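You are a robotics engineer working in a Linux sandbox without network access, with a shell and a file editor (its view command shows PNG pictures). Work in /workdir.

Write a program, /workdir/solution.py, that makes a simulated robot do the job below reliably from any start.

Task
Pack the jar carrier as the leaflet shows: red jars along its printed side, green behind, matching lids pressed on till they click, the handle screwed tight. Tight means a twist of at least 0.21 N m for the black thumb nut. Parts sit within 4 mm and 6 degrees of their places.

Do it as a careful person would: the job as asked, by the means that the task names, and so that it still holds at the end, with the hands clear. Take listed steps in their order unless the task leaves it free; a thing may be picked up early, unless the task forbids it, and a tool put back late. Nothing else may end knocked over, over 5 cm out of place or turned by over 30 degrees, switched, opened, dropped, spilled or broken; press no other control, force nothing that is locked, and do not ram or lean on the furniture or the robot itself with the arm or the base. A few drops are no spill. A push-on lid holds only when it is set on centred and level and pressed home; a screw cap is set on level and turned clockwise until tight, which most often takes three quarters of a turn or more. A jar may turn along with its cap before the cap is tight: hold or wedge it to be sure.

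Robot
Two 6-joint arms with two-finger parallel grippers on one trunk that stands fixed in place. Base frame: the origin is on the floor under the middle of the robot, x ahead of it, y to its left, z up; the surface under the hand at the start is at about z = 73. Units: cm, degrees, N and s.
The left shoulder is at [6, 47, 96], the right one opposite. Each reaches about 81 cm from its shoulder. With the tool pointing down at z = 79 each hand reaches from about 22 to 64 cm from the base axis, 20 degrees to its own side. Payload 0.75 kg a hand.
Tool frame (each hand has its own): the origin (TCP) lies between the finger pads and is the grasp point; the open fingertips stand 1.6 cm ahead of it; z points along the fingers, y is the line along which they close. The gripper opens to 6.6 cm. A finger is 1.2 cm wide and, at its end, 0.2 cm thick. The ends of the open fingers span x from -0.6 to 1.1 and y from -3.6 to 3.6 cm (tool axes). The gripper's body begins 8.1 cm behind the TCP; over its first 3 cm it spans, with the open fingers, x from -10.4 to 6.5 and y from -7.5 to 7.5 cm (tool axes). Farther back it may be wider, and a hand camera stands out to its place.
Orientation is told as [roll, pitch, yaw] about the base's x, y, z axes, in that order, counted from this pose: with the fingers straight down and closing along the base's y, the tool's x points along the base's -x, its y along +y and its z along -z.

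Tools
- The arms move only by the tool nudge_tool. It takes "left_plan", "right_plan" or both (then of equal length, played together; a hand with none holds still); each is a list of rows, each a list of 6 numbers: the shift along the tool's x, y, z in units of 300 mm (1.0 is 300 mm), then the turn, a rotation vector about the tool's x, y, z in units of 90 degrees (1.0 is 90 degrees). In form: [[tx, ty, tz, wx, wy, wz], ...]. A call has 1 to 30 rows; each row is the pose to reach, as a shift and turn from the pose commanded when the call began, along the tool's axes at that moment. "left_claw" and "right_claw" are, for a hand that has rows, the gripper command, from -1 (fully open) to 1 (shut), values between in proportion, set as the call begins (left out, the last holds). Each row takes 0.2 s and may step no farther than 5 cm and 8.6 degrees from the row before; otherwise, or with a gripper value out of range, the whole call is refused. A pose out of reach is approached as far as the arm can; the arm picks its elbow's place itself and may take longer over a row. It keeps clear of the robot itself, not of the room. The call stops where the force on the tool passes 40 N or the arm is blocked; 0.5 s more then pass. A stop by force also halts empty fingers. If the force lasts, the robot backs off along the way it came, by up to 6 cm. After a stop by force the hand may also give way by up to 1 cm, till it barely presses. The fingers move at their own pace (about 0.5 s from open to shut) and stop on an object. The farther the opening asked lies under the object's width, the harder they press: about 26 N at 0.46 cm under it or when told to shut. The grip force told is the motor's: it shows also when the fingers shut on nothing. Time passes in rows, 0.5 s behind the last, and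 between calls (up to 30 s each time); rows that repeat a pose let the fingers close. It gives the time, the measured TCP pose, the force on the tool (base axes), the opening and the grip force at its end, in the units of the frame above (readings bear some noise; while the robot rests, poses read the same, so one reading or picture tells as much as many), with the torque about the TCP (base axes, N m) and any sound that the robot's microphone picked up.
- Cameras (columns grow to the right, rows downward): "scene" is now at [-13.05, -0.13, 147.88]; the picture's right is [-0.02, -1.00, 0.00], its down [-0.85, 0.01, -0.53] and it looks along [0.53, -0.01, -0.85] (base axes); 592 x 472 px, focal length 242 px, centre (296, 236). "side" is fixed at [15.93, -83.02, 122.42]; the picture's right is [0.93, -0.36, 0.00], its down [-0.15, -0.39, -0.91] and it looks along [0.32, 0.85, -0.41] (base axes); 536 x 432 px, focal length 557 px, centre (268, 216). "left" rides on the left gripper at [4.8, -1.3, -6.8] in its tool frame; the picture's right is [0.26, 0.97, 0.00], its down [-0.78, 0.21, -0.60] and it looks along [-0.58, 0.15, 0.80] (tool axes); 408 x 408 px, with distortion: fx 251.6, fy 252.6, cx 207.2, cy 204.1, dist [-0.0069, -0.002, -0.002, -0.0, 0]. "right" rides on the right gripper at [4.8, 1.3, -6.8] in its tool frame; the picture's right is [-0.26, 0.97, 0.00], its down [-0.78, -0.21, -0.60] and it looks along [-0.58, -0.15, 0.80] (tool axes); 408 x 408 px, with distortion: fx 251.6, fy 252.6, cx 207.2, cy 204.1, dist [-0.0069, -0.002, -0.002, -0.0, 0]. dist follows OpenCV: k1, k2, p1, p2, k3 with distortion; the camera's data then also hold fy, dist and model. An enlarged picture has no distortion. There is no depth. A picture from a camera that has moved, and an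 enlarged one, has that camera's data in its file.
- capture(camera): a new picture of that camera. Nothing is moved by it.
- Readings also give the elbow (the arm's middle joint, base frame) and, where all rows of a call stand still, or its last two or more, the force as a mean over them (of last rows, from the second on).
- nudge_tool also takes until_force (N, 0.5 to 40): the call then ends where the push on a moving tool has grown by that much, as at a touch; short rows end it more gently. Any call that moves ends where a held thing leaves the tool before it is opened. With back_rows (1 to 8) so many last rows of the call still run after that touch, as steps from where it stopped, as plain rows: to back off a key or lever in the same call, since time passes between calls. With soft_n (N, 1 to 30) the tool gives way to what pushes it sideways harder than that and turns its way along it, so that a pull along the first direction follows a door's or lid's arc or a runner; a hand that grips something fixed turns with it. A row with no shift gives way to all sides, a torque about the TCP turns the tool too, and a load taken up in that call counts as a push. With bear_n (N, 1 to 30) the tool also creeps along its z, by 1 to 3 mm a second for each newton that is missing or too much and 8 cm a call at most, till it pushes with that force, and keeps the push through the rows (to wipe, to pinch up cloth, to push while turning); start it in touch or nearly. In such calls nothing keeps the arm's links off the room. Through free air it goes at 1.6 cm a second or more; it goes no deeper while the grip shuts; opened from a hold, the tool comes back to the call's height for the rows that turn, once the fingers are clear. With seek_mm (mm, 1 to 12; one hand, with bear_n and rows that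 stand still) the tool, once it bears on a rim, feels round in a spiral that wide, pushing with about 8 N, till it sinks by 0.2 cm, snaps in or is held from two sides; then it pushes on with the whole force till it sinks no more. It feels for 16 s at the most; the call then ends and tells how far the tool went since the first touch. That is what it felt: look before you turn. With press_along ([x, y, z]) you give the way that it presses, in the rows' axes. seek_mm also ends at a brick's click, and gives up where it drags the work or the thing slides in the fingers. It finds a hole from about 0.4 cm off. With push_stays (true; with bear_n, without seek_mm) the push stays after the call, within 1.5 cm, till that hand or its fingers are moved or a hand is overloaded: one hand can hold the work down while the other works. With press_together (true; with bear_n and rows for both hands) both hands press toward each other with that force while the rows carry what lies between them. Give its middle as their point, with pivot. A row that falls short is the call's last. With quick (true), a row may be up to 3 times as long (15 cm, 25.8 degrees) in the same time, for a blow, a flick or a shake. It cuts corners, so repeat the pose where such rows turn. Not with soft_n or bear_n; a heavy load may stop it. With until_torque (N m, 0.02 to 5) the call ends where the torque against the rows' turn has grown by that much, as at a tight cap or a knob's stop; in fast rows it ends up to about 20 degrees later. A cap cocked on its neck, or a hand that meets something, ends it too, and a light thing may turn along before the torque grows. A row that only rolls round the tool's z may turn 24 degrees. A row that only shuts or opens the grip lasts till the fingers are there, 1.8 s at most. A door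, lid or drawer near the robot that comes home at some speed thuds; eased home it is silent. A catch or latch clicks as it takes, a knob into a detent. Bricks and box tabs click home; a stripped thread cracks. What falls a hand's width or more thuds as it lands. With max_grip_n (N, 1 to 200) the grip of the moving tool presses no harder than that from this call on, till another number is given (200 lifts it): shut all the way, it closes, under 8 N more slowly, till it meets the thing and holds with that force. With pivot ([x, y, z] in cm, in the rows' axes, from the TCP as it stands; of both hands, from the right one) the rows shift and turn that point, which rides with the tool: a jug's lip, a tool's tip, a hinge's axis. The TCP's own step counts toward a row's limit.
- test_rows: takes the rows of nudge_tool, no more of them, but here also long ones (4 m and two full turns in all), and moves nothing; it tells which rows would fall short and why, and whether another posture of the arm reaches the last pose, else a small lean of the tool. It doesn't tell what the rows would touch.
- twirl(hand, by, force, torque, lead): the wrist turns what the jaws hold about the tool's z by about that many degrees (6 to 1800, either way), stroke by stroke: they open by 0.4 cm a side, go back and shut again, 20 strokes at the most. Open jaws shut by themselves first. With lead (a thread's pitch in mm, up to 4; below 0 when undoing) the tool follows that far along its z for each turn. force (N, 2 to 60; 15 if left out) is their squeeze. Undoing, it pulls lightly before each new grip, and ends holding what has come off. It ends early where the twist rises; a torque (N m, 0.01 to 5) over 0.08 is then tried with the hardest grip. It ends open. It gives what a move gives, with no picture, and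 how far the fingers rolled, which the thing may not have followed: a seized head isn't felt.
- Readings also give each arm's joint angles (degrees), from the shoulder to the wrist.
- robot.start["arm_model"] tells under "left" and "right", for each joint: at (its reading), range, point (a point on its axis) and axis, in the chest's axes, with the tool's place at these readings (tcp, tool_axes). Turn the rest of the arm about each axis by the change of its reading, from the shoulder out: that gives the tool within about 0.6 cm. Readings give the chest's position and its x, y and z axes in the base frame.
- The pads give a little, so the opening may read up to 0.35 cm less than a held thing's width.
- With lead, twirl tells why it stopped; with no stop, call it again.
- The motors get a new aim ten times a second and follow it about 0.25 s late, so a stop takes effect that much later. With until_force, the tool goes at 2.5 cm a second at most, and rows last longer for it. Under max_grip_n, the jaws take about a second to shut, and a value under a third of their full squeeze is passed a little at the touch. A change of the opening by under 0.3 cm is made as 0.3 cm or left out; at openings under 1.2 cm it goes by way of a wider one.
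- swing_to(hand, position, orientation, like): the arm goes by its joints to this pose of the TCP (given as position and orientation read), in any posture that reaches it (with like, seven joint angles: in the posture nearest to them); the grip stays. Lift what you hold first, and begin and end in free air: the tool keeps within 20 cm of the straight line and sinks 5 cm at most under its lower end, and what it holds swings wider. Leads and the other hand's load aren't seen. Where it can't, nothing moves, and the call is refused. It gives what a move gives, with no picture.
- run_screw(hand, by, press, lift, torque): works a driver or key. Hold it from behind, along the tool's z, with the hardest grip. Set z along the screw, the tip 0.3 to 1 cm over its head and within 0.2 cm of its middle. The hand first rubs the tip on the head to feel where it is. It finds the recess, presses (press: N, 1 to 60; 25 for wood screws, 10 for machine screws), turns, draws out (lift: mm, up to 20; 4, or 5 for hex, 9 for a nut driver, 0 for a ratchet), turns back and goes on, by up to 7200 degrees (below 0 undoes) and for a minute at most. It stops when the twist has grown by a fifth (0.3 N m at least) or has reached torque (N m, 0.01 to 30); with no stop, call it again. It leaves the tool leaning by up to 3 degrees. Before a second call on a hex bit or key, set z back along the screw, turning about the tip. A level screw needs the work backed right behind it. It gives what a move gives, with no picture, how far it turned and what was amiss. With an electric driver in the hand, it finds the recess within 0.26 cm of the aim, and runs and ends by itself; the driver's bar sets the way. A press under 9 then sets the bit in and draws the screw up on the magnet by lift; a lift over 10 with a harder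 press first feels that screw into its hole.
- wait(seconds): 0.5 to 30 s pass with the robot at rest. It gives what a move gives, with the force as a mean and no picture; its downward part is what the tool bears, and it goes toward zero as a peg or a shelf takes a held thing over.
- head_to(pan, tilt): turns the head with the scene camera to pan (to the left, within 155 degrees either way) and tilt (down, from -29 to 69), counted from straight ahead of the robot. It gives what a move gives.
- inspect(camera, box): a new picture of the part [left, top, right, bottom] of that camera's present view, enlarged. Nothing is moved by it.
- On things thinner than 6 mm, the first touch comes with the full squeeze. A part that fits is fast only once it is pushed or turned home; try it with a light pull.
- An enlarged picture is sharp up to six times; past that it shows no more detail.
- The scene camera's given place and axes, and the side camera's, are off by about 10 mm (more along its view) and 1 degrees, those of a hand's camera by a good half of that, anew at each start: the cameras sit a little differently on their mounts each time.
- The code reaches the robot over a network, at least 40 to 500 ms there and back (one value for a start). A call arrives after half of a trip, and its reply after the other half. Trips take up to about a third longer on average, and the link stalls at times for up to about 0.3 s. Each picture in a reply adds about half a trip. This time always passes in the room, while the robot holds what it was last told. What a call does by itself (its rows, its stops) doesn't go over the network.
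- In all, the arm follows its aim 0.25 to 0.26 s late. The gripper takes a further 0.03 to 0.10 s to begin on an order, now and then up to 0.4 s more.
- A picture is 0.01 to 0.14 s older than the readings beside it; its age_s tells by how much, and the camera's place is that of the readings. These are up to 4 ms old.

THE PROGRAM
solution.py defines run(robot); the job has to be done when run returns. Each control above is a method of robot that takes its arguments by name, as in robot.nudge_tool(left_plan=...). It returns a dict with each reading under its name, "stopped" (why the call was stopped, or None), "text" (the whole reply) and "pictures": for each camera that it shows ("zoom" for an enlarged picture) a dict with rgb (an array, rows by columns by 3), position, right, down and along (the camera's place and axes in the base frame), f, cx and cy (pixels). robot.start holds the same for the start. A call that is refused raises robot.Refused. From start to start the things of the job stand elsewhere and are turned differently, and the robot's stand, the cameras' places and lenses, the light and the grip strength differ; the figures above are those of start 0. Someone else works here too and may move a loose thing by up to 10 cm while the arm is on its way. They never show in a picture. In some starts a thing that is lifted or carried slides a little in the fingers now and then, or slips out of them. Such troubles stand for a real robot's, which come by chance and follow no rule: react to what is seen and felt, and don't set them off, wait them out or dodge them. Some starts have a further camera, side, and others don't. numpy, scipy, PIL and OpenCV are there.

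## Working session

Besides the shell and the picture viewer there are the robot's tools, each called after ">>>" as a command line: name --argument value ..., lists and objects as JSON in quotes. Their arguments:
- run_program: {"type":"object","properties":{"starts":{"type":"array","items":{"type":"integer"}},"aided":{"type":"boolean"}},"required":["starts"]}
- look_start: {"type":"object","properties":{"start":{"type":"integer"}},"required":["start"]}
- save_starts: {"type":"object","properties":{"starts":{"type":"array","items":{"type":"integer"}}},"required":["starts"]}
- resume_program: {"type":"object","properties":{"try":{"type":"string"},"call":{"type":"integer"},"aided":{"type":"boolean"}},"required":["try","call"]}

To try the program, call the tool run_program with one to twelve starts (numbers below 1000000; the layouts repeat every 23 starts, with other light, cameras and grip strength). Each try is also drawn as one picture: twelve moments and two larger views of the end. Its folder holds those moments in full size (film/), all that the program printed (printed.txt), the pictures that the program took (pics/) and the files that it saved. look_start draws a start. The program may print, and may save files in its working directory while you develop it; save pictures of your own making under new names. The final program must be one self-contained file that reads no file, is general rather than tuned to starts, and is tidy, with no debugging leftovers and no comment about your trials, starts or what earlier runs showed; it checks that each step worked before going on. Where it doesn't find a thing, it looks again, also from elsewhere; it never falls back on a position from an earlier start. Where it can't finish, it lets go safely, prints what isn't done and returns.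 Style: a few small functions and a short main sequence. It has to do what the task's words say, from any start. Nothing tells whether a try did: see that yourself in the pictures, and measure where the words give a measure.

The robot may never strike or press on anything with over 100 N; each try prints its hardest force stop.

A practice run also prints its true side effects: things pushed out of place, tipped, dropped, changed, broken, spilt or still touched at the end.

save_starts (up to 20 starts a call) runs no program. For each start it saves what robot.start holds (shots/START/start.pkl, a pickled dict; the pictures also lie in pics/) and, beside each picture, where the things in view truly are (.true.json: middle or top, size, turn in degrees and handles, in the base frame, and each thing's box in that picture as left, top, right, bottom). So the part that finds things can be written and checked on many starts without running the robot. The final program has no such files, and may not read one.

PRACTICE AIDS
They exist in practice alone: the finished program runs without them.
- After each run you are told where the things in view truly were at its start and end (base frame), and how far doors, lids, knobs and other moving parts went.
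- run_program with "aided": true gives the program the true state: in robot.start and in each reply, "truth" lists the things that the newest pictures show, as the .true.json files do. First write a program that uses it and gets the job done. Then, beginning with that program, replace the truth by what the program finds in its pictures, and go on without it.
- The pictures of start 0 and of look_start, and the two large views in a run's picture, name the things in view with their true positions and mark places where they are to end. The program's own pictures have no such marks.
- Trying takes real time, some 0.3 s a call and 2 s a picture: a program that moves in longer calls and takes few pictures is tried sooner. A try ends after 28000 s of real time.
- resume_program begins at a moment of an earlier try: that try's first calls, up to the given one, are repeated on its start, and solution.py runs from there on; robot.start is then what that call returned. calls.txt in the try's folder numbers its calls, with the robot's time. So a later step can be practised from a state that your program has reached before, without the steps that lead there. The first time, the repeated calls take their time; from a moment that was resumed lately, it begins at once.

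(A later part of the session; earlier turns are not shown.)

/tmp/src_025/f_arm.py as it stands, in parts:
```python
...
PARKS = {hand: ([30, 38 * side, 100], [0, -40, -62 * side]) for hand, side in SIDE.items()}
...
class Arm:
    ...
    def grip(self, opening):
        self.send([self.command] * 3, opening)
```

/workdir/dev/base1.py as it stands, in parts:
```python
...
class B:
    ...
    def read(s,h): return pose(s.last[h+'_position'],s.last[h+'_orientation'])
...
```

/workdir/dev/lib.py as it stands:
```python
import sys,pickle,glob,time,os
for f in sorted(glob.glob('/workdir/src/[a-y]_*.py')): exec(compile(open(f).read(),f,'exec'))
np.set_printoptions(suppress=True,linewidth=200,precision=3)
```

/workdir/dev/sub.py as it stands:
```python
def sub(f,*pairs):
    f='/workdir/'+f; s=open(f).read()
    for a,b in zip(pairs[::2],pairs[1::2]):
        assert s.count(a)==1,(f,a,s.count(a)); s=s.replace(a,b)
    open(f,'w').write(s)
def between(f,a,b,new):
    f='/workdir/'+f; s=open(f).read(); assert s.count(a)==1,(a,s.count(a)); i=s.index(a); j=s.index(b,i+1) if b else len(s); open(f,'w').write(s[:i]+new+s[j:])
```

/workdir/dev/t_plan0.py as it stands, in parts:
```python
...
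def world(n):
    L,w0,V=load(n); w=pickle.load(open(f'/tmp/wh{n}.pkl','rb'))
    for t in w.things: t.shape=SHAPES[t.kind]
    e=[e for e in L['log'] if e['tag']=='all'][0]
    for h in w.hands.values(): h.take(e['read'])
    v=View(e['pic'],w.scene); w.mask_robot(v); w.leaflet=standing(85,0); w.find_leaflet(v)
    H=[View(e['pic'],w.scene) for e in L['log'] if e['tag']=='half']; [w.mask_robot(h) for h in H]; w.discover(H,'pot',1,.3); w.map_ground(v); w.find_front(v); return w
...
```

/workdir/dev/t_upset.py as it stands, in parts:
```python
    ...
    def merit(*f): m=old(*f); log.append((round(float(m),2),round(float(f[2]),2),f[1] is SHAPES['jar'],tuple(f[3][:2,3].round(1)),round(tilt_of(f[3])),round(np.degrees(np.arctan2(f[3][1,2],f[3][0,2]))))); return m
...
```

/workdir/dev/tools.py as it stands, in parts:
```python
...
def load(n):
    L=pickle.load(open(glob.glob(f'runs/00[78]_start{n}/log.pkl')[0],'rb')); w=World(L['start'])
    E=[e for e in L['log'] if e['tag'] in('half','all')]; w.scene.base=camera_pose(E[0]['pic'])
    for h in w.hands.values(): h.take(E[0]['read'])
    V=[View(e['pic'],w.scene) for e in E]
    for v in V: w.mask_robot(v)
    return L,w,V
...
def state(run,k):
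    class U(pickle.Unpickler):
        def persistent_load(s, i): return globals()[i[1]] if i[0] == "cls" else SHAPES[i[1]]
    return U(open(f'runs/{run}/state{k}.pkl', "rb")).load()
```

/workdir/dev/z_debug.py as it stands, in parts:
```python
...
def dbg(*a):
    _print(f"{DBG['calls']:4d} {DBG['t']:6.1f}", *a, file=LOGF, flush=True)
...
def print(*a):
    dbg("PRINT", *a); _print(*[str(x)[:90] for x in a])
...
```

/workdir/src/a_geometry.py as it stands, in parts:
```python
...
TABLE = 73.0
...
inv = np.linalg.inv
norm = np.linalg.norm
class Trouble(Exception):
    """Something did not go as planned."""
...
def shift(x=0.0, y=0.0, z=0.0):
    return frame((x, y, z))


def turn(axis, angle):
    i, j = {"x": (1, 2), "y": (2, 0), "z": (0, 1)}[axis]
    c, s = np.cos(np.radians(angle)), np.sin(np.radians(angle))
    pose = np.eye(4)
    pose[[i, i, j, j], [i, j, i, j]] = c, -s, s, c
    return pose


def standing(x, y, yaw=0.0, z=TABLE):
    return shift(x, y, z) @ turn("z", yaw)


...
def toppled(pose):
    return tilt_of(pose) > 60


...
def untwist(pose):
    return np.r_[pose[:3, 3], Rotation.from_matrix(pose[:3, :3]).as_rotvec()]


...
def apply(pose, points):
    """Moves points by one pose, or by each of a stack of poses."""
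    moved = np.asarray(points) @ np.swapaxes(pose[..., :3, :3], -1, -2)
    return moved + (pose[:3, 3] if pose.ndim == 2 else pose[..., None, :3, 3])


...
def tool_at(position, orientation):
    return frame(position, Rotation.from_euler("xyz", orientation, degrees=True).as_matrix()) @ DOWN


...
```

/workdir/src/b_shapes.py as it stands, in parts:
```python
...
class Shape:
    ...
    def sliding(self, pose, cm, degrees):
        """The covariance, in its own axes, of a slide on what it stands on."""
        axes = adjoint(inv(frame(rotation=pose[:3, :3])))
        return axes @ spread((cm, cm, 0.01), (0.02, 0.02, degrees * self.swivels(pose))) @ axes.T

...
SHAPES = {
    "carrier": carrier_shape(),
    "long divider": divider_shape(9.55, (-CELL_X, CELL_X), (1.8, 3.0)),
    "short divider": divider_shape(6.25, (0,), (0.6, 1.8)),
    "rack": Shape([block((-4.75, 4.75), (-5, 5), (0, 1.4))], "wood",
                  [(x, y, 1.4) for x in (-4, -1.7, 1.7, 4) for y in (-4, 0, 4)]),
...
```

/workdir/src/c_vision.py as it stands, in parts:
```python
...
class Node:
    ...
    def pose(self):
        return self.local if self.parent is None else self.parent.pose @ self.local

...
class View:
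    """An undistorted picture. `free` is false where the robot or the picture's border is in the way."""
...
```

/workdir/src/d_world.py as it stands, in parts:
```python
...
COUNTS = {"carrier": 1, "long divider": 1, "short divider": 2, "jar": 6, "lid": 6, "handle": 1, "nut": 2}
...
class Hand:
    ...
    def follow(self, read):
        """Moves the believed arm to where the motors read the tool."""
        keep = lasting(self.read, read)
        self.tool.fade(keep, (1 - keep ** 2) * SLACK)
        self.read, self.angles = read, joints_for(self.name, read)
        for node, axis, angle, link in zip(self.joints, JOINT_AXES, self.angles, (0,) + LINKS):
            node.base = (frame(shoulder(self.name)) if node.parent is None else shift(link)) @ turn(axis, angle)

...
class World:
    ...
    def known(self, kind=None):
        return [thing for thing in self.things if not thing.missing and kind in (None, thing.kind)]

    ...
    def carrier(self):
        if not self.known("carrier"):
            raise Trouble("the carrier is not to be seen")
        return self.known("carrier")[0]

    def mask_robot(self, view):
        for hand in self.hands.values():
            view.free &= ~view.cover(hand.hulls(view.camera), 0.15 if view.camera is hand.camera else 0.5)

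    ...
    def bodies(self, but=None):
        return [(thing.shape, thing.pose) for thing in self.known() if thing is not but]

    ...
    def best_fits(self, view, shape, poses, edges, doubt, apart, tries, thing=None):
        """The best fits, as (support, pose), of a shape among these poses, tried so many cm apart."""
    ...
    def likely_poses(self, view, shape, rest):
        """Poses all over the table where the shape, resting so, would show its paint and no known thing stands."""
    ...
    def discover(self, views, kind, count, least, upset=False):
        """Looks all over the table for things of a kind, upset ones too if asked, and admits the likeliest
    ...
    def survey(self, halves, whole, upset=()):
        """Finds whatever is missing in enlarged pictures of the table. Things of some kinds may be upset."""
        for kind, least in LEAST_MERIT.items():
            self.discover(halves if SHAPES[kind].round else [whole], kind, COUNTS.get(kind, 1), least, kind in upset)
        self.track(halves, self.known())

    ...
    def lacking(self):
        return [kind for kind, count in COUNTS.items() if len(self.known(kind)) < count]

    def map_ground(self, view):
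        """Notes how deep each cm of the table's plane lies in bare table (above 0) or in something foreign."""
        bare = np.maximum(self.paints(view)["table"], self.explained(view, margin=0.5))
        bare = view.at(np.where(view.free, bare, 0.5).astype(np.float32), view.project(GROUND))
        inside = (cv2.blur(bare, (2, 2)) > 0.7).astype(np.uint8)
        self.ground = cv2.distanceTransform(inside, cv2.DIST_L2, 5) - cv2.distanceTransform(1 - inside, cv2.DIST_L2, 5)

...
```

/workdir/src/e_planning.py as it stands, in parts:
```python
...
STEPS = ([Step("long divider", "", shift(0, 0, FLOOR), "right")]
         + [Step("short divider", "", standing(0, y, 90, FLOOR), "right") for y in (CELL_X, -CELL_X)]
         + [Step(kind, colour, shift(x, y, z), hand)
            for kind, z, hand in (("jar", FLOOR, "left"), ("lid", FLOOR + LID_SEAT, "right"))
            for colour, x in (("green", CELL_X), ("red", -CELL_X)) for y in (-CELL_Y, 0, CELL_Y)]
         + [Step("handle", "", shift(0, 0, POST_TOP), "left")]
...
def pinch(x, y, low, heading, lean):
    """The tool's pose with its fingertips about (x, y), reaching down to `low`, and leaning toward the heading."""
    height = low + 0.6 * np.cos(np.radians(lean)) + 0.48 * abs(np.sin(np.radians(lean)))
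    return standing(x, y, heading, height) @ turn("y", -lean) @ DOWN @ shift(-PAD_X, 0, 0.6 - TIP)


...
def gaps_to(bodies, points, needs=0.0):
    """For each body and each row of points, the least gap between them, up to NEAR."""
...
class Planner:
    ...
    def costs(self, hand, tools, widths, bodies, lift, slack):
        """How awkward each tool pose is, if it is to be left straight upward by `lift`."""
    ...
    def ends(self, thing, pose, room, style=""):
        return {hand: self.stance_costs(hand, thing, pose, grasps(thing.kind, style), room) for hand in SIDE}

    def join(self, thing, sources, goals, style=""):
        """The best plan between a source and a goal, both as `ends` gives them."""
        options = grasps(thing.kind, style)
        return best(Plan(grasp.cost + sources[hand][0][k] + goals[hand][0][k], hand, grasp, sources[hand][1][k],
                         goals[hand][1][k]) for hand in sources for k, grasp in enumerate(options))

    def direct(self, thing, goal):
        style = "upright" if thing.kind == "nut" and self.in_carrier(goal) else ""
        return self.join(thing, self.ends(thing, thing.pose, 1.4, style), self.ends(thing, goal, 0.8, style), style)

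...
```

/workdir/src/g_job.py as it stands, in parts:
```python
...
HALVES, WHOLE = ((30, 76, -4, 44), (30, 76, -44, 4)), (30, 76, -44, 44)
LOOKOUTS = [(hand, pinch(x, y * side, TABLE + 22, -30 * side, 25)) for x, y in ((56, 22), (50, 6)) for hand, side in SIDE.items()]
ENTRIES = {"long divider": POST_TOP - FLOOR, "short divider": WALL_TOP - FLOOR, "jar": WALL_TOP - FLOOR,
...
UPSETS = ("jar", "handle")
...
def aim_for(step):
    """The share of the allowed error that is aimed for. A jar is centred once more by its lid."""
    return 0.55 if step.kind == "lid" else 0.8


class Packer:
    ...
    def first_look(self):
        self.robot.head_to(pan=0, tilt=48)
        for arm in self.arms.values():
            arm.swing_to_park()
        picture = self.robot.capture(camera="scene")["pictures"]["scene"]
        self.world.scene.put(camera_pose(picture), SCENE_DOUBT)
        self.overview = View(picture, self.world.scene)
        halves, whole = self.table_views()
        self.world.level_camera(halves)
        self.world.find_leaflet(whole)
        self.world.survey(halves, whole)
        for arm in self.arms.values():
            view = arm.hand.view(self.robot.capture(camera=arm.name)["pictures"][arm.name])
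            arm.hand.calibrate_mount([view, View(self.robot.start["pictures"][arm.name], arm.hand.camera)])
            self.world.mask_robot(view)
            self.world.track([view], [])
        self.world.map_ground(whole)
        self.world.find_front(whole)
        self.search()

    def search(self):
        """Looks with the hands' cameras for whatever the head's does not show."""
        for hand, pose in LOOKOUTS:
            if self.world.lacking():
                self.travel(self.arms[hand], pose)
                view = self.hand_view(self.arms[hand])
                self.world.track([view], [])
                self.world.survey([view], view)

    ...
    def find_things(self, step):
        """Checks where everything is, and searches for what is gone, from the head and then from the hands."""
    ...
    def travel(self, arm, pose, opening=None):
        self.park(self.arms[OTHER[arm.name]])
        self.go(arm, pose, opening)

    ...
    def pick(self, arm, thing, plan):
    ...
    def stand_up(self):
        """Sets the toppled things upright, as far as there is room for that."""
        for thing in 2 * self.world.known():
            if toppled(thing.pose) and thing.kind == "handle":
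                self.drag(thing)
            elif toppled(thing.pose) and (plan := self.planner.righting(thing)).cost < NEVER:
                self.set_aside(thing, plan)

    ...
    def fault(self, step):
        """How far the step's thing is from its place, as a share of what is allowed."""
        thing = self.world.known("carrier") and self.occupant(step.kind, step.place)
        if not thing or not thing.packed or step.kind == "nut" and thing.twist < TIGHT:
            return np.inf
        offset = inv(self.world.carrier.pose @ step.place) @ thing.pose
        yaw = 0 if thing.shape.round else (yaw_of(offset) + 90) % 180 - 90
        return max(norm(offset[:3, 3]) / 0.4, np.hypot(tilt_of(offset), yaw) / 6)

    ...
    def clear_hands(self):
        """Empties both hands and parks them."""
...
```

View /tmp/m.png

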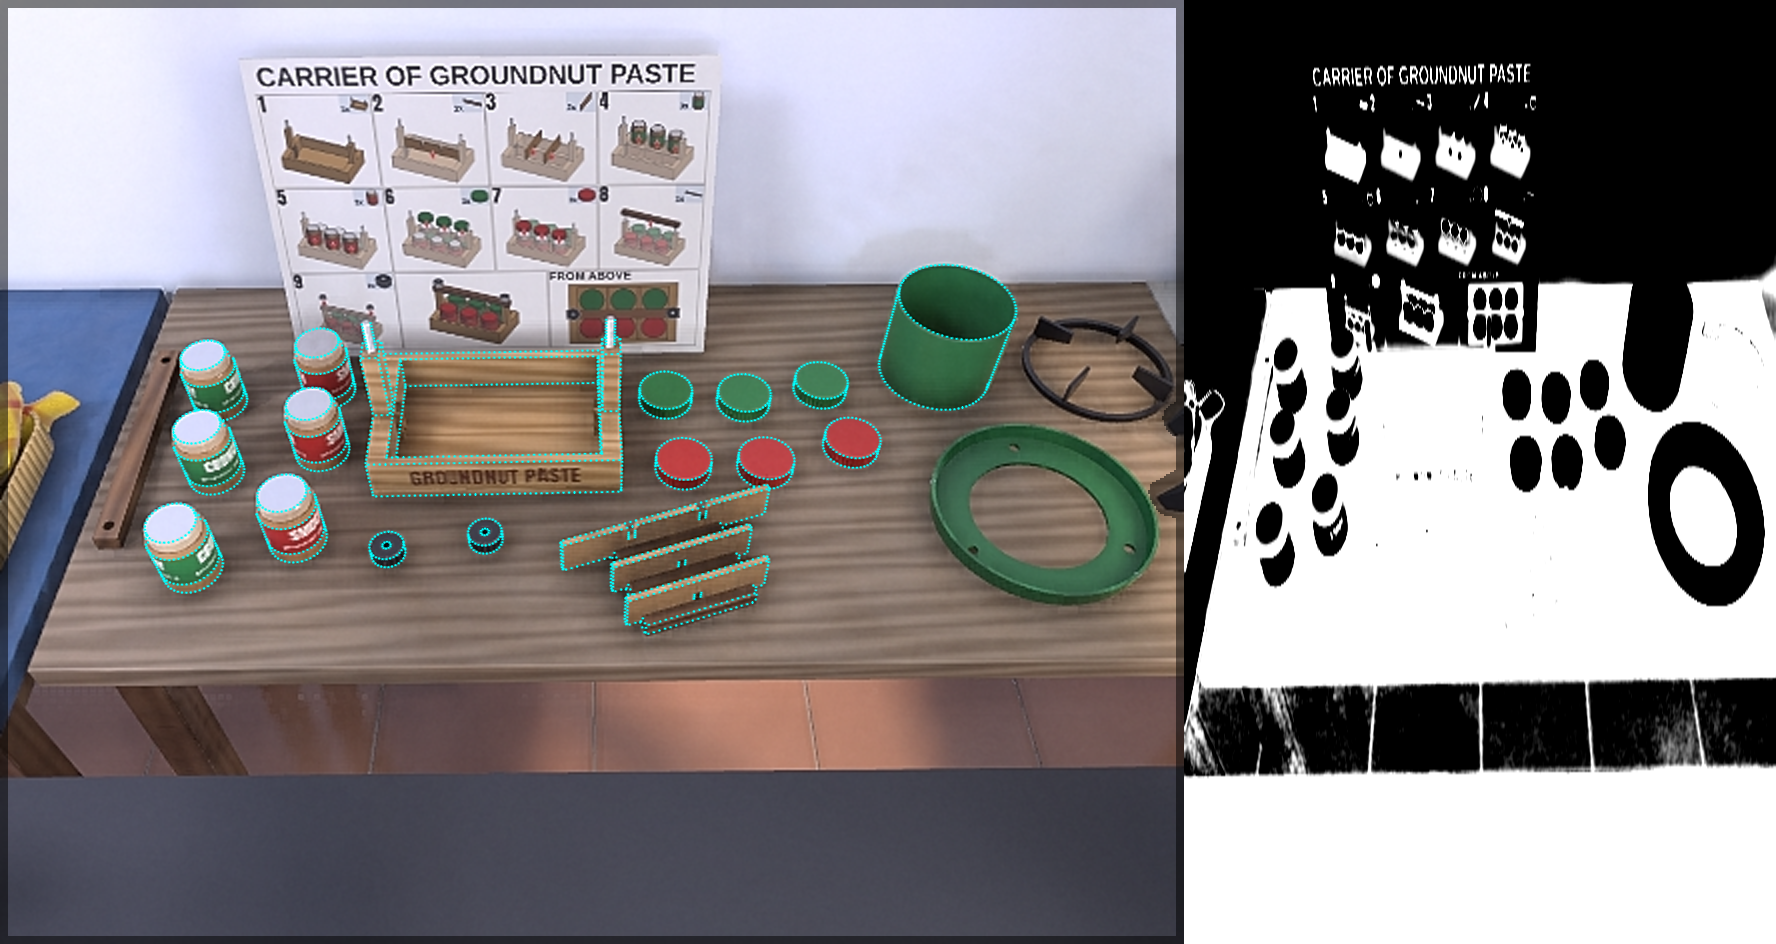

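```bash
cd /workdir && export OMP_NUM_THREADS=1 OPENBLAS_NUM_THREADS=1 && cat > /tmp/t38.py <<'EOF'
__name__='x'
exec(open('dev/t_upset.py').read())
import glob
for run in sys.argv[1:]:
    w=state(run,0)['world']; vars(w).setdefault('leaflet',standing(72,0)@turn('y',15))
    true=state(run,16)['other']['homes'] if os.path.exists(f'runs/{run}/state16.pkl') else {}
    true=[p[1][:2,3].round(1) for t,p in true.items() if t.kind=='handle']
    for t in w.known('handle'): t.lost=True
    pics=sorted(glob.glob(f'runs/{run}/pics/*.png'),key=lambda f:int(os.path.basename(f).split('_')[0])); pics=[p for p in pics if not os.path.basename(p).startswith('000_')]
    for h in w.hands.values(): h.follow(tool_at(*PARKS[h.name])); h.width=6.6
    out=[]
    for k in (1,3):
        pic=json.load(open(pics[k][:-3]+'json')); pic['rgb']=cv2.imread(pics[k])[...,::-1].copy(); v=View(pic,w.scene); w.mask_robot(v)
        sh=SHAPES['handle']; P=w.likely_poses(v,sh,np.eye(4))
        F=sorted([(w.merit(v,sh,s,p),p) for s,p in w.best_fits(v,sh,P,sh.edges,sh.sliding(np.eye(4),.5,3),1,10)],key=lambda f:-f[0])
        far=[m for m,p in F if norm((p-F[0][1])[:2,3])>4]
        out.append(f"{F[0][0]:.2f} {F[0][1][:2,3].round(1)} next {F[1][0]:.2f} far {max(far,default=0):.2f}")
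    print(run,true,' | '.join(out))
EOF
R=$(ls -d runs/025_start* | xargs -n1 basename); (python3 /tmp/t38.py $(echo $R | cut -d' ' -f1-6) > /tmp/a.txt &  python3 /tmp/t38.py $(echo $R | cut -d' ' -f7-12) > /tmp/b.txt; wait); cat /tmp/a.txt /tmp/b.txt
```

```text
025_start23 [] 0.96 [55.5 31.5] next 0.96 far 0.63 | 0.95 [55.5 31.5] next 0.95 far 0.26
025_start24 [array([50.9, 34.6])] 0.93 [50.8 34.1] next 0.75 far 0.47 | 0.91 [50.8 34.1] next 0.81 far 0.72
025_start26 [array([48.9, 25.2])] 0.91 [48.6 25.2] next 0.37 far 0.24 | 0.91 [48.7 25.2] next 0.89 far 0.69
025_start27 [array([49.9, 31.8])] 0.97 [50.  31.8] next 0.83 far 0.63 | 0.95 [50.  31.8] next 0.88 far 0.38
025_start28 [array([58.5, 40.9])] 0.95 [58.5 40.7] next 0.80 far 0.47 | 0.92 [58.5 40.7] next 0.70 far 0.38
025_start33 [array([53. , 31.5])] 0.95 [52.9 31.8] next 0.76 far 0.59 | 0.94 [52.9 31.8] next 0.85 far 0.38
025_start35 [array([54.3, 36.8])] 0.91 [54.3 36.6] next 0.74 far 0.52 | 0.96 [54.3 36.6] next 0.93 far 0.38
025_start36 [array([52.7, 42.2])] 0.93 [52.7 41.8] next 0.82 far 0.67 | 0.94 [52.7 41.8] next 0.88 far 0.46
025_start37 [array([54. , 30.4])] 0.98 [54.  30.5] next 0.98 far 0.10 | 0.92 [54.  30.5] next 0.91 far 0.14
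025_start38 [array([56.1, 42. ])] 0.95 [55.4 41.9] next 0.76 far 0.41 | 0.80 [54.3 41.9] next 0.61 far 0.59
025_start39 [array([53.5, 31.7])] 0.97 [53.1 31.6] next 0.97 far 0.66 | 0.96 [53.2 31.6] next 0.96 far 0.43
025_start40 [array([52. , 31.4])] 0.95 [51.9 31.7] next 0.76 far 0.67 | 0.95 [51.9 31.7] next 0.84 far 0.34
```

```bash
cd /workdir && export OMP_NUM_THREADS=1 OPENBLAS_NUM_THREADS=1 && sed -i 's/for k in (1,3):/for k in (2,):/; s/w.likely_poses(v,sh,np.eye(4))/w.likely_poses(v,sh,REST)/; s/sh.sliding(np.eye(4)/sh.sliding(REST/; s/^import glob/import glob; REST=np.eye(4) if os.environ.get("R")=="0" else SHAPES["handle"].on_side/' /tmp/t38.py; R=$(ls -d runs/025_start* | xargs -n1 basename); RS="$R"; (R=0 python3 /tmp/t38.py $RS > /tmp/a.txt & sed 's/for k in (2,):/for k in (1,2,3):/' /tmp/t38.py > /tmp/t39.py; R=1 python3 /tmp/t39.py $RS > /tmp/b.txt; wait); cut -d' ' -f1,4- /tmp/a.txt; cut -d' ' -f1,4- /tmp/b.txt | sed 's/next [0-9.]* //g'
```

```text
025_start23 [ 75.9 -33.4] next 0.27 far 0.20
025_start24 0.24 [ 76.4 -31.3] next 0.19 far 0.19
025_start26 0.16 [ 51.5 -46.2] next 0.15 far 0.15
025_start27 0.37 [ 75.7 -35.5] next 0.32 far 0.27
025_start28 0.34 [ 73.2 -46.3] next 0.31 far 0.25
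025_start33 31.5])] 0.22 [ 67.5 -55.7] next 0.20 far 0.20
025_start35 0.26 [ 76.3 -28.3] next 0.24 far 0.24
025_start36 0.35 [ 76.9 -24.4] next 0.21 far 0.21
025_start37 30.4])] 0.28 [ 76.4 -34.1] next 0.28 far 0.27
025_start38 ])] 0.23 [ 66.2 -44.5] next 0.21 far 0.15
025_start39 0.33 [ 76.8 -36.5] next 0.28 far 0.28
025_start40 31.4])] 0.34 [ 76.4 -32.7] next 0.31 far 0.31
025_start23 [55.  30.1] far 0.00 | 0.38 [ 74.8 -27.5] far 0.00 | 0.00 [53.2 31.1] far 0.00
025_start24 0.22 [45.4 47.2] far 0.00 | 0.39 [ 75.1 -31.1] far 0.00 | 0.62 [49.5 34.3] far 0.00
025_start26 0.00 [49.2 23.7] far 0.00 | 0.00 [ 75.5 -31.2] far 0.00 | 0.63 [47.9 25.5] far 0.00
025_start27 0.00 [42.  42.3] far 0.00 | 0.43 [ 74.6 -35.4] far 0.00 | 0.63 [49.4 32.2] far 0.00
025_start28 0.00 [67.5 10.2] far 0.00 | 0.00 [ 73.8 -47.2] far 0.00 | 0.64 [59.6 41. ] far 0.00
025_start33 31.5])] 0.00 [52.3 32.4] far 0.00 | 0.29 [ 74.8 -34. ] far 0.00 | 0.68 [51.4 30.5] far 0.00
025_start35 0.38 [53.5 35.2] far 0.00 | 0.00 [ 62.2 -47.2] far 0.00 | 0.65 [53.7 35. ] far 0.00
025_start36 0.00 [52.9 43.9] far 0.00 | 0.51 [ 75.7 -24.3] far 0.00 | 0.62 [52.4 40.4] far 0.50
025_start37 30.4])] 0.71 [53.6 31.3] far 0.00 | 0.39 [ 75.1 -33.9] far 0.00 | 0.72 [55.  30.7] far 0.00
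025_start38 ])] 0.00 [59.  43.5] far 0.00 | 0.00 [ 68.1 -46.1] far 0.00 | 0.65 [53.8 42.2] far 0.00
025_start39 0.00 [52.6 30.1] far 0.00 | 0.45 [ 75.7 -36.3] far 0.26 | 0.64 [54. 32.] far 0.00
025_start40 31.4])] 0.00 [66.9 17.1] far 0.00 | 0.36 [ 30.3 -10.4] far 0.32 | 0.68 [51.9 32.1] far 0.00
```

```bash
cd /workdir && cat > /tmp/e1.py <<'EOF'
exec(open('dev/sub.py').read())
sub('src/d_world.py', '''            self.discover(halves if SHAPES[kind].round else [whole], kind, COUNTS.get(kind, 1), least, kind in upset)
''', '''            views = halves if SHAPES[kind].round else halves + [whole] if kind == "handle" else [whole]
            self.discover(views, kind, COUNTS.get(kind, 1), least, kind in upset)
''')
sub('src/g_job.py', '''pinch(x, y * side, TABLE + 22, -30 * side, 25)) for x, y in ((56, 22), (50, 6)) for hand''', '''pinch(x, y * side, TABLE + 20, -10 * side, 0)) for x, y in ((48, 24), (40, 12)) for hand''',
'''                self.travel(self.arms[hand], pose)
''', '''                self.travel(self.arms[hand], pose, 6.6)
''',
'''                self.world.survey([view], view)''', '''                self.world.survey([view], view, upset)''',
'''    def search(self):''', '''    def search(self, upset=()):''',
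'''        world.map_ground(whole)
        self.search()''', '''        world.map_ground(whole)
        self.search(UPSETS)''')
EOF
python3 /tmp/e1.py; grep -E "STEP|INSPECT|FAULTS|PRINT|TRUE (short|long|div)|TRUE.*divider" runs/025_start24/log.txt | cut -c1-150 | awk '!/FAULTS/ || NR%2==0' | head -70
```

```text
   9    7.1 STEP 0  long divider
 118  238.3 PRINT Trying again: the long divider did not go home
 186  367.3 STEP 1  short divider
 213  421.1 STEP 2  short divider
 216  428.8 PRINT Looking again: the short divider is not where it was
 247  487.2    TRUE long divider [0.  0.  2.6] yaw 0.0 tilt 0 [73.8, 77.4]
 247  487.2    TRUE short divider [0.04 3.41 2.6 ] yaw -90.0 tilt 2 [73.8, 77.4]
 247  487.2    TRUE short divider [-0.02 -3.21  2.6 ] yaw -90.0 tilt 2 [73.8, 77.4]
 249  493.4 INSPECT [] [0.86 0.1  0.13  inf  inf  inf  inf  inf  inf  inf  inf  inf  inf  inf  inf  inf  inf  inf]
 249  493.4 STEP 3 green jar
 269  534.7    FAULTS [0.84 0.1  0.17 0.42]
 269  534.7 STEP 4 green jar
 290  574.2    FAULTS [0.84 0.1  0.18 0.4  0.46]
 290  574.2 STEP 5 green jar
 293  584.9 PRINT Looking again: the green jar is not where it was
 338  674.0 STEP 6 red jar
 358  713.8 STEP 7 red jar
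 381  759.8 STEP 8 red jar
 405  805.1    TRUE long divider [0.  0.  2.6] yaw 0.0 tilt 0 [73.8, 77.4]
 405  805.1    TRUE short divider [0.04 3.41 2.6 ] yaw -90.0 tilt 1 [73.8, 77.4]
 405  805.1    TRUE short divider [ 0.08 -3.21  2.6 ] yaw -90.0 tilt 1 [73.8, 77.4]
 405  805.1    FAULTS [0.84 0.13 0.27 0.37 0.53 0.34 0.14 0.49 0.25]
 407  810.8 INSPECT [] [0.84 0.16 0.25 0.39 0.55 0.32 0.13 0.52 0.2   inf  inf  inf  inf  inf  inf  inf  inf  inf]
 407  810.8 STEP 9 green lid
 434  856.9 STEP 10 green lid
 486  955.0 STEP 11 green lid
 517 1018.7 STEP 12 red lid
 542 1066.5 STEP 13 red lid
 573 1123.9 STEP 14 red lid
 602 1174.9    TRUE long divider [-0.01 -0.1   2.6 ] yaw 0.0 tilt 0 [73.8, 77.4]
 602 1174.9    TRUE short divider [0.03 3.31 2.6 ] yaw -90.0 tilt 1 [73.8, 77.4]
 602 1174.9    TRUE short divider [-0.04 -3.41  2.6 ] yaw 265.0 tilt 1 [73.8, 77.4]
 602 1174.9    FAULTS [0.77 0.25 0.88 0.36 0.3  0.18 0.42 0.23 0.18 0.37 0.27 0.14 0.42 0.24 0.23]
 604 1181.3 INSPECT [] [0.8  0.19 0.89 0.35 0.35 0.21 0.42 0.23 0.17 0.36 0.32 0.16 0.42 0.23 0.21  inf  inf  inf]
 604 1181.3 STEP 15  handle
 641 1243.8 INSPECT [] [0.92 0.16 0.88 0.34 0.29 0.22 0.44 0.2  0.14 0.36 0.25 0.17 0.43 0.22 0.22 0.37  inf  inf]
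 641 1243.8 STEP 16  nut
 716 1422.8    FAULTS [0.94 0.13 0.9  0.37 0.3  0.2  0.39 0.2  0.14 0.38 0.26 0.14 0.36 0.23 0.2  0.33 0.05]
 716 1422.8 STEP 17  nut
 812 1647.0    TRUE long divider [-0.01 -0.1   2.6 ] yaw 0.0 tilt 0 [73.8, 77.4]
 812 1647.0    TRUE short divider [0.02 3.21 2.6 ] yaw -90.0 tilt 0 [73.8, 77.4]
 812 1647.0    TRUE short divider [ 0.06 -3.41  2.6 ] yaw 265.0 tilt 0 [73.8, 77.4]
 815 1653.2 INSPECT [] [0.87 0.16 0.83 0.42 0.36 0.33 0.45 0.2  0.11 0.44 0.32 0.26 0.4  0.24 0.18 0.2  0.11 0.09]
 815 1653.2 PRINT The carrier is packed.
 815 1653.2 PRINT calls 815 sim 1653.2 real 3423
```

```bash
cd /workdir && export OMP_NUM_THREADS=1 OPENBLAS_NUM_THREADS=1 && awk '$1>=100 && $1<=186' runs/025_start24/log.txt | grep -vE "TEXT" | cut -c1-175 | awk 'NR<=22 || /SEAT|RELEASE|PICK|PRINT|press/' | head -60; python3 - <<'EOF'
exec(open('dev/tools.py').read())
for k in (1,3,9,17):
    w=state('025_start24',k)['world']; t=w.known('long divider')[0]; print(k,untwist(inv(w.carrier.pose)@t.pose).round(2), np.sqrt(np.diag(w.belief.cov[t.slot,t.slot])).round(3))
EOF
```

```text
 100  208.5  move r [4, 11] to [41.58 -1.35 81.9 ] lean 12 err [ 0.12 -0.03  0.01] 0.2 dq [-0.14  0.15 -0.3   0.09  0.2  -0.34] F [0.4, 0.1, 1.0] w 0.42
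 101  208.5   look#45 scene mean 0.91 n10 long divider 0.92 d[-0.02  0.   -0.02] tilt 3.7; carrier 0.91 d[-0.   -0.01  0.01] 
 102  208.5   look#46 right mean 0.00 n0  
 103  212.5  move r [2, 2] to [41.58 -1.36 81.93] lean 12 err [-0.25 -0.13 -0.35] 0.7 dq [ 0.18  0.2   0.24 -0.24  0.21  0.27] F [-1.5, -2.7, 1.1] w 0.42
 104  212.5   look#47 scene mean 0.92 n10 long divider 1.00 d[-0.04 -0.04 -0.05] tilt 3.0; carrier 0.92 d[-0.   -0.    0.01] 
 105  212.5   look#48 right mean 0.00 n0  
 106  216.2  move r [2, 2] to [41.56 -1.39 81.97] lean 12 err [ 0.14 -0.04  0.16] 0.3 dq [-0.14 -0.22  0.13  0.03 -0.2  -0.28] F [0.7, 1.2, 0.6] w 0.42
 107  216.2   look#49 scene mean 0.93 n10 long divider 0.90 d[-0.02  0.02 -0.02] tilt 3.9; carrier 0.94 d[0.01 0.01 0.01] 
 108  216.2   look#50 right mean 0.00 n0  
 109  221.0  move r [4, 2] to [41.57 -1.39 81.99] lean 12 err [-0.13 -0.04 -0.13] 0.3 dq [ 0.14  0.02  0.18 -0.19  0.02  0.38] F [-1.5, -2.3, 0.2] w 0.42
 110  221.0   look#51 scene mean 0.91 n9 long divider 0.88 d[ 0.08 -0.05 -0.55] tilt 3.2; carrier 0.90 d[-0.01 -0.    0.01] 
 111  221.0   look#52 right mean 0.00 n0  
 112  228.6  move r [6, 3, 7] to [41.69 -1.96 80.69] lean 10 err [-0.09  0.22  0.16] 0.6 dq [ 0.25 -0.35  0.42 -0.07 -0.73  0.28] F [-3.6, -4.2, 0.0] w 0.42
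 113  228.6   look#53 scene mean 0.91 n10 long divider 0.85 d[-0.02 -0.01  0.11] tilt 0.7 
 114  228.6   look#54 right mean 0.00 n0  
 114  228.6 SEAT carrier [0.  0.  0.8]
 115  233.7  move r [8] to [41.65 -1.48 77.72] lean 10 err [0.34 0.17 1.17] 0.7 dq [-0.17 -0.92 -0.49  0.06  0.62  0.03] F [-6.1, -8.6, 9.4] w 0.38
 116  235.1  press r 3 err [0.36 0.19 1.16] 0.9 dq [-0.13 -1.04 -0.22 -0.02  0.22  0.18] F [-2.7, -4.7, 14.4] T [0.16, 0.15, 0.11] w 0.38
 117  236.7  press r 6 err [0.37 0.22 1.16] 1.0 dq [-0.11 -1.03 -0.23 -0.08  0.17  0.04] F [-1.6, -2.5, 16.5] T [-0.07, 0.1, -0.12] w 0.38
 118  238.3  press r 10 err [0.38 0.23 1.15] 1.0 dq [-0.11 -0.99 -0.29 -0.08  0.19  0.04] F [0.0, -1.7, 21.5] T [-0.37, 0.0, -0.05] w 0.38
 118  238.3 PRINT Trying again: the long divider did not go home
 119  244.4  move r [7, 10, 4] to [ 42.19 -24.48  85.5 ] lean 10 err [0.24 0.   0.12] 0.6 dq [-0.28 -0.02 -0.18  0.38 -0.2  -0.2 ] F [0.2, 0.6, 1.1] w 0.38
 145  285.5 SEAT carrier [0.  0.  0.8]
 147  292.0  press r 3 err [0.4  0.13 0.35] 1.1 dq [-0.35 -0.32 -0.05  0.35 -0.63 -0.12] F [1.0, -2.3, 9.9] T [1.58, 0.16, 0.17] w 0.38
 148  293.5  press r 6 err [0.38 0.14 0.35] 1.0 dq [-0.35 -0.26 -0.16  0.43 -0.51 -0.14] F [-2.6, -5.4, 11.1] T [1.71, -0.07, 0.22] w 0.38
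 149  295.1  press r 10 err [0.38 0.14 0.33] 1.0 dq [-0.35 -0.25 -0.16  0.43 -0.53 -0.14] F [-3.1, -7.2, 15.4] T [2.16, -0.19, 0.31] w 0.38
 150  296.4  press r 1.5 err [-0.03  0.05  0.02] 0.2 dq [ 0.01  0.16 -0.37  0.14  0.32 -0.03] F [-2.4, -4.2, 5.1] T [0.76, 0.05, 0.16] w 0.38
 150  296.4 RELEASE carrier
 154  300.9 PICK long divider left at [41.55 -0.24] cost 3.5 lean 15 tcp [-0.    0.89  3.51]
 166  327.8 RELEASE carrier
 170  331.4 PICK long divider right at [41.35 -0.2 ] cost 3.4 lean 8 tcp [ 0.   -0.99  3.47]
 182  362.7 RELEASE carrier
 186  367.3 PICK short divider right at [ 35.03 -24.03] cost 4.8 lean 15 tcp [-0.   -3.11  3.51]
1 [-0.02  0.34  0.79 -0.    0.   -0.  ] [0.023 0.025 0.033 0.004 0.004 0.003]
3 [-0.04  0.34  0.75 -0.   -0.   -0.  ] [0.022 0.02  0.017 0.002 0.004 0.002]
9 [ 0.02  0.33  0.75 -0.   -0.01  0.01] [0.024 0.025 0.011 0.001 0.003 0.002]
17 [-0.01  0.38  0.77  0.   -0.01  0.01] [0.019 0.017 0.009 0.001 0.003 0.002]
```

```bash
cd /workdir && export OMP_NUM_THREADS=1 OPENBLAS_NUM_THREADS=1 && cat > /tmp/e1.py <<'EOF'
exec(open('dev/sub.py').read())
sub('src/g_job.py', '''    return 0.55 if step.kind == "lid" else 0.8''', '''    return {"lid": 0.55, "short divider": 0.6}.get(step.kind, 0.8)''',
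'''        return max(norm(offset[:3, 3]) / 0.4, np''', '''        free = [0, 2] if "divider" in step.kind else [0, 1, 2]
        return max(norm(offset[free, 3]) / 0.4, np''',
'''        """How far the step's thing is from its place, as a share of what is allowed."""''',
'''        """How far the step's thing is from its place, as a share of what is allowed. The walls hold a divider's ends."""''')
EOF
python3 /tmp/e1.py; cat > dev/x_topple.py <<'EOF'
def _run(robot):
    p = Packer(robot); p.first_look(); rng = np.random.default_rng(int(abs(robot.start["left_position"][0]) * 1000))
    for trial in range(2):
        jars = [j for j in p.world.known("jar") if not toppled(j.pose)]; rng.shuffle(jars)
        try:
            for jar in jars:
                plan = p.planner.direct(jar, jar.pose)
                if plan.cost < 12: break
            arm = p.arms[plan.hand]; p.pick(arm, jar, plan)
            for _ in range(300):
                goal = shift(*rng.uniform(-3, 3, 2), 2.0) @ jar.pose @ turn("z", rng.uniform(0, 360)) @ turn("y", 40)
                tools = np.array([goal @ turn("z", a) @ inv(jar.local) for a in range(0, 360, 15)])
                tools = tools[np.abs(tools[:, 2, 1]) < 0.2]
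                cost = p.planner.costs(arm.name, tools, np.full(len(tools), 6.6), p.world.bodies(jar), 3, 0)
                if len(cost) and cost.min() < 10 and gaps_to(p.world.bodies(jar), apply(goal, jar.shape.skin)[None]).min() > 0.5: break
            else: raise Trouble("no topple pose")
            p.travel(arm, tools[cost.argmin()]); arm.grip(6.6)
        except Trouble as t: dbg("INJECT", t)
        for attempt in range(4):
            try:
                p.clear_hands(); p.find_things(STEPS[3]); n = sum(toppled(t.pose) for t in p.world.known())
                print(f"trial {trial} toppled {n} lacking {p.world.lacking()}", [np.round(t.pose[:2, 3]).tolist() for t in p.world.known() if toppled(t.pose)])
                if not n: break
                p.stand_up()
            except Trouble as t: print(t)
    p.clear_hands()
EOF
dev/build.sh - 0 99; timeout 500 python3 dev/smoke.py 9 | tail -3; dev/build.sh - 0 99 dev/x_topple.py
```

```text
2364 solution.py
The carrier is packed.
calls 488 sim 482.0 real 51
2390 solution.py
```

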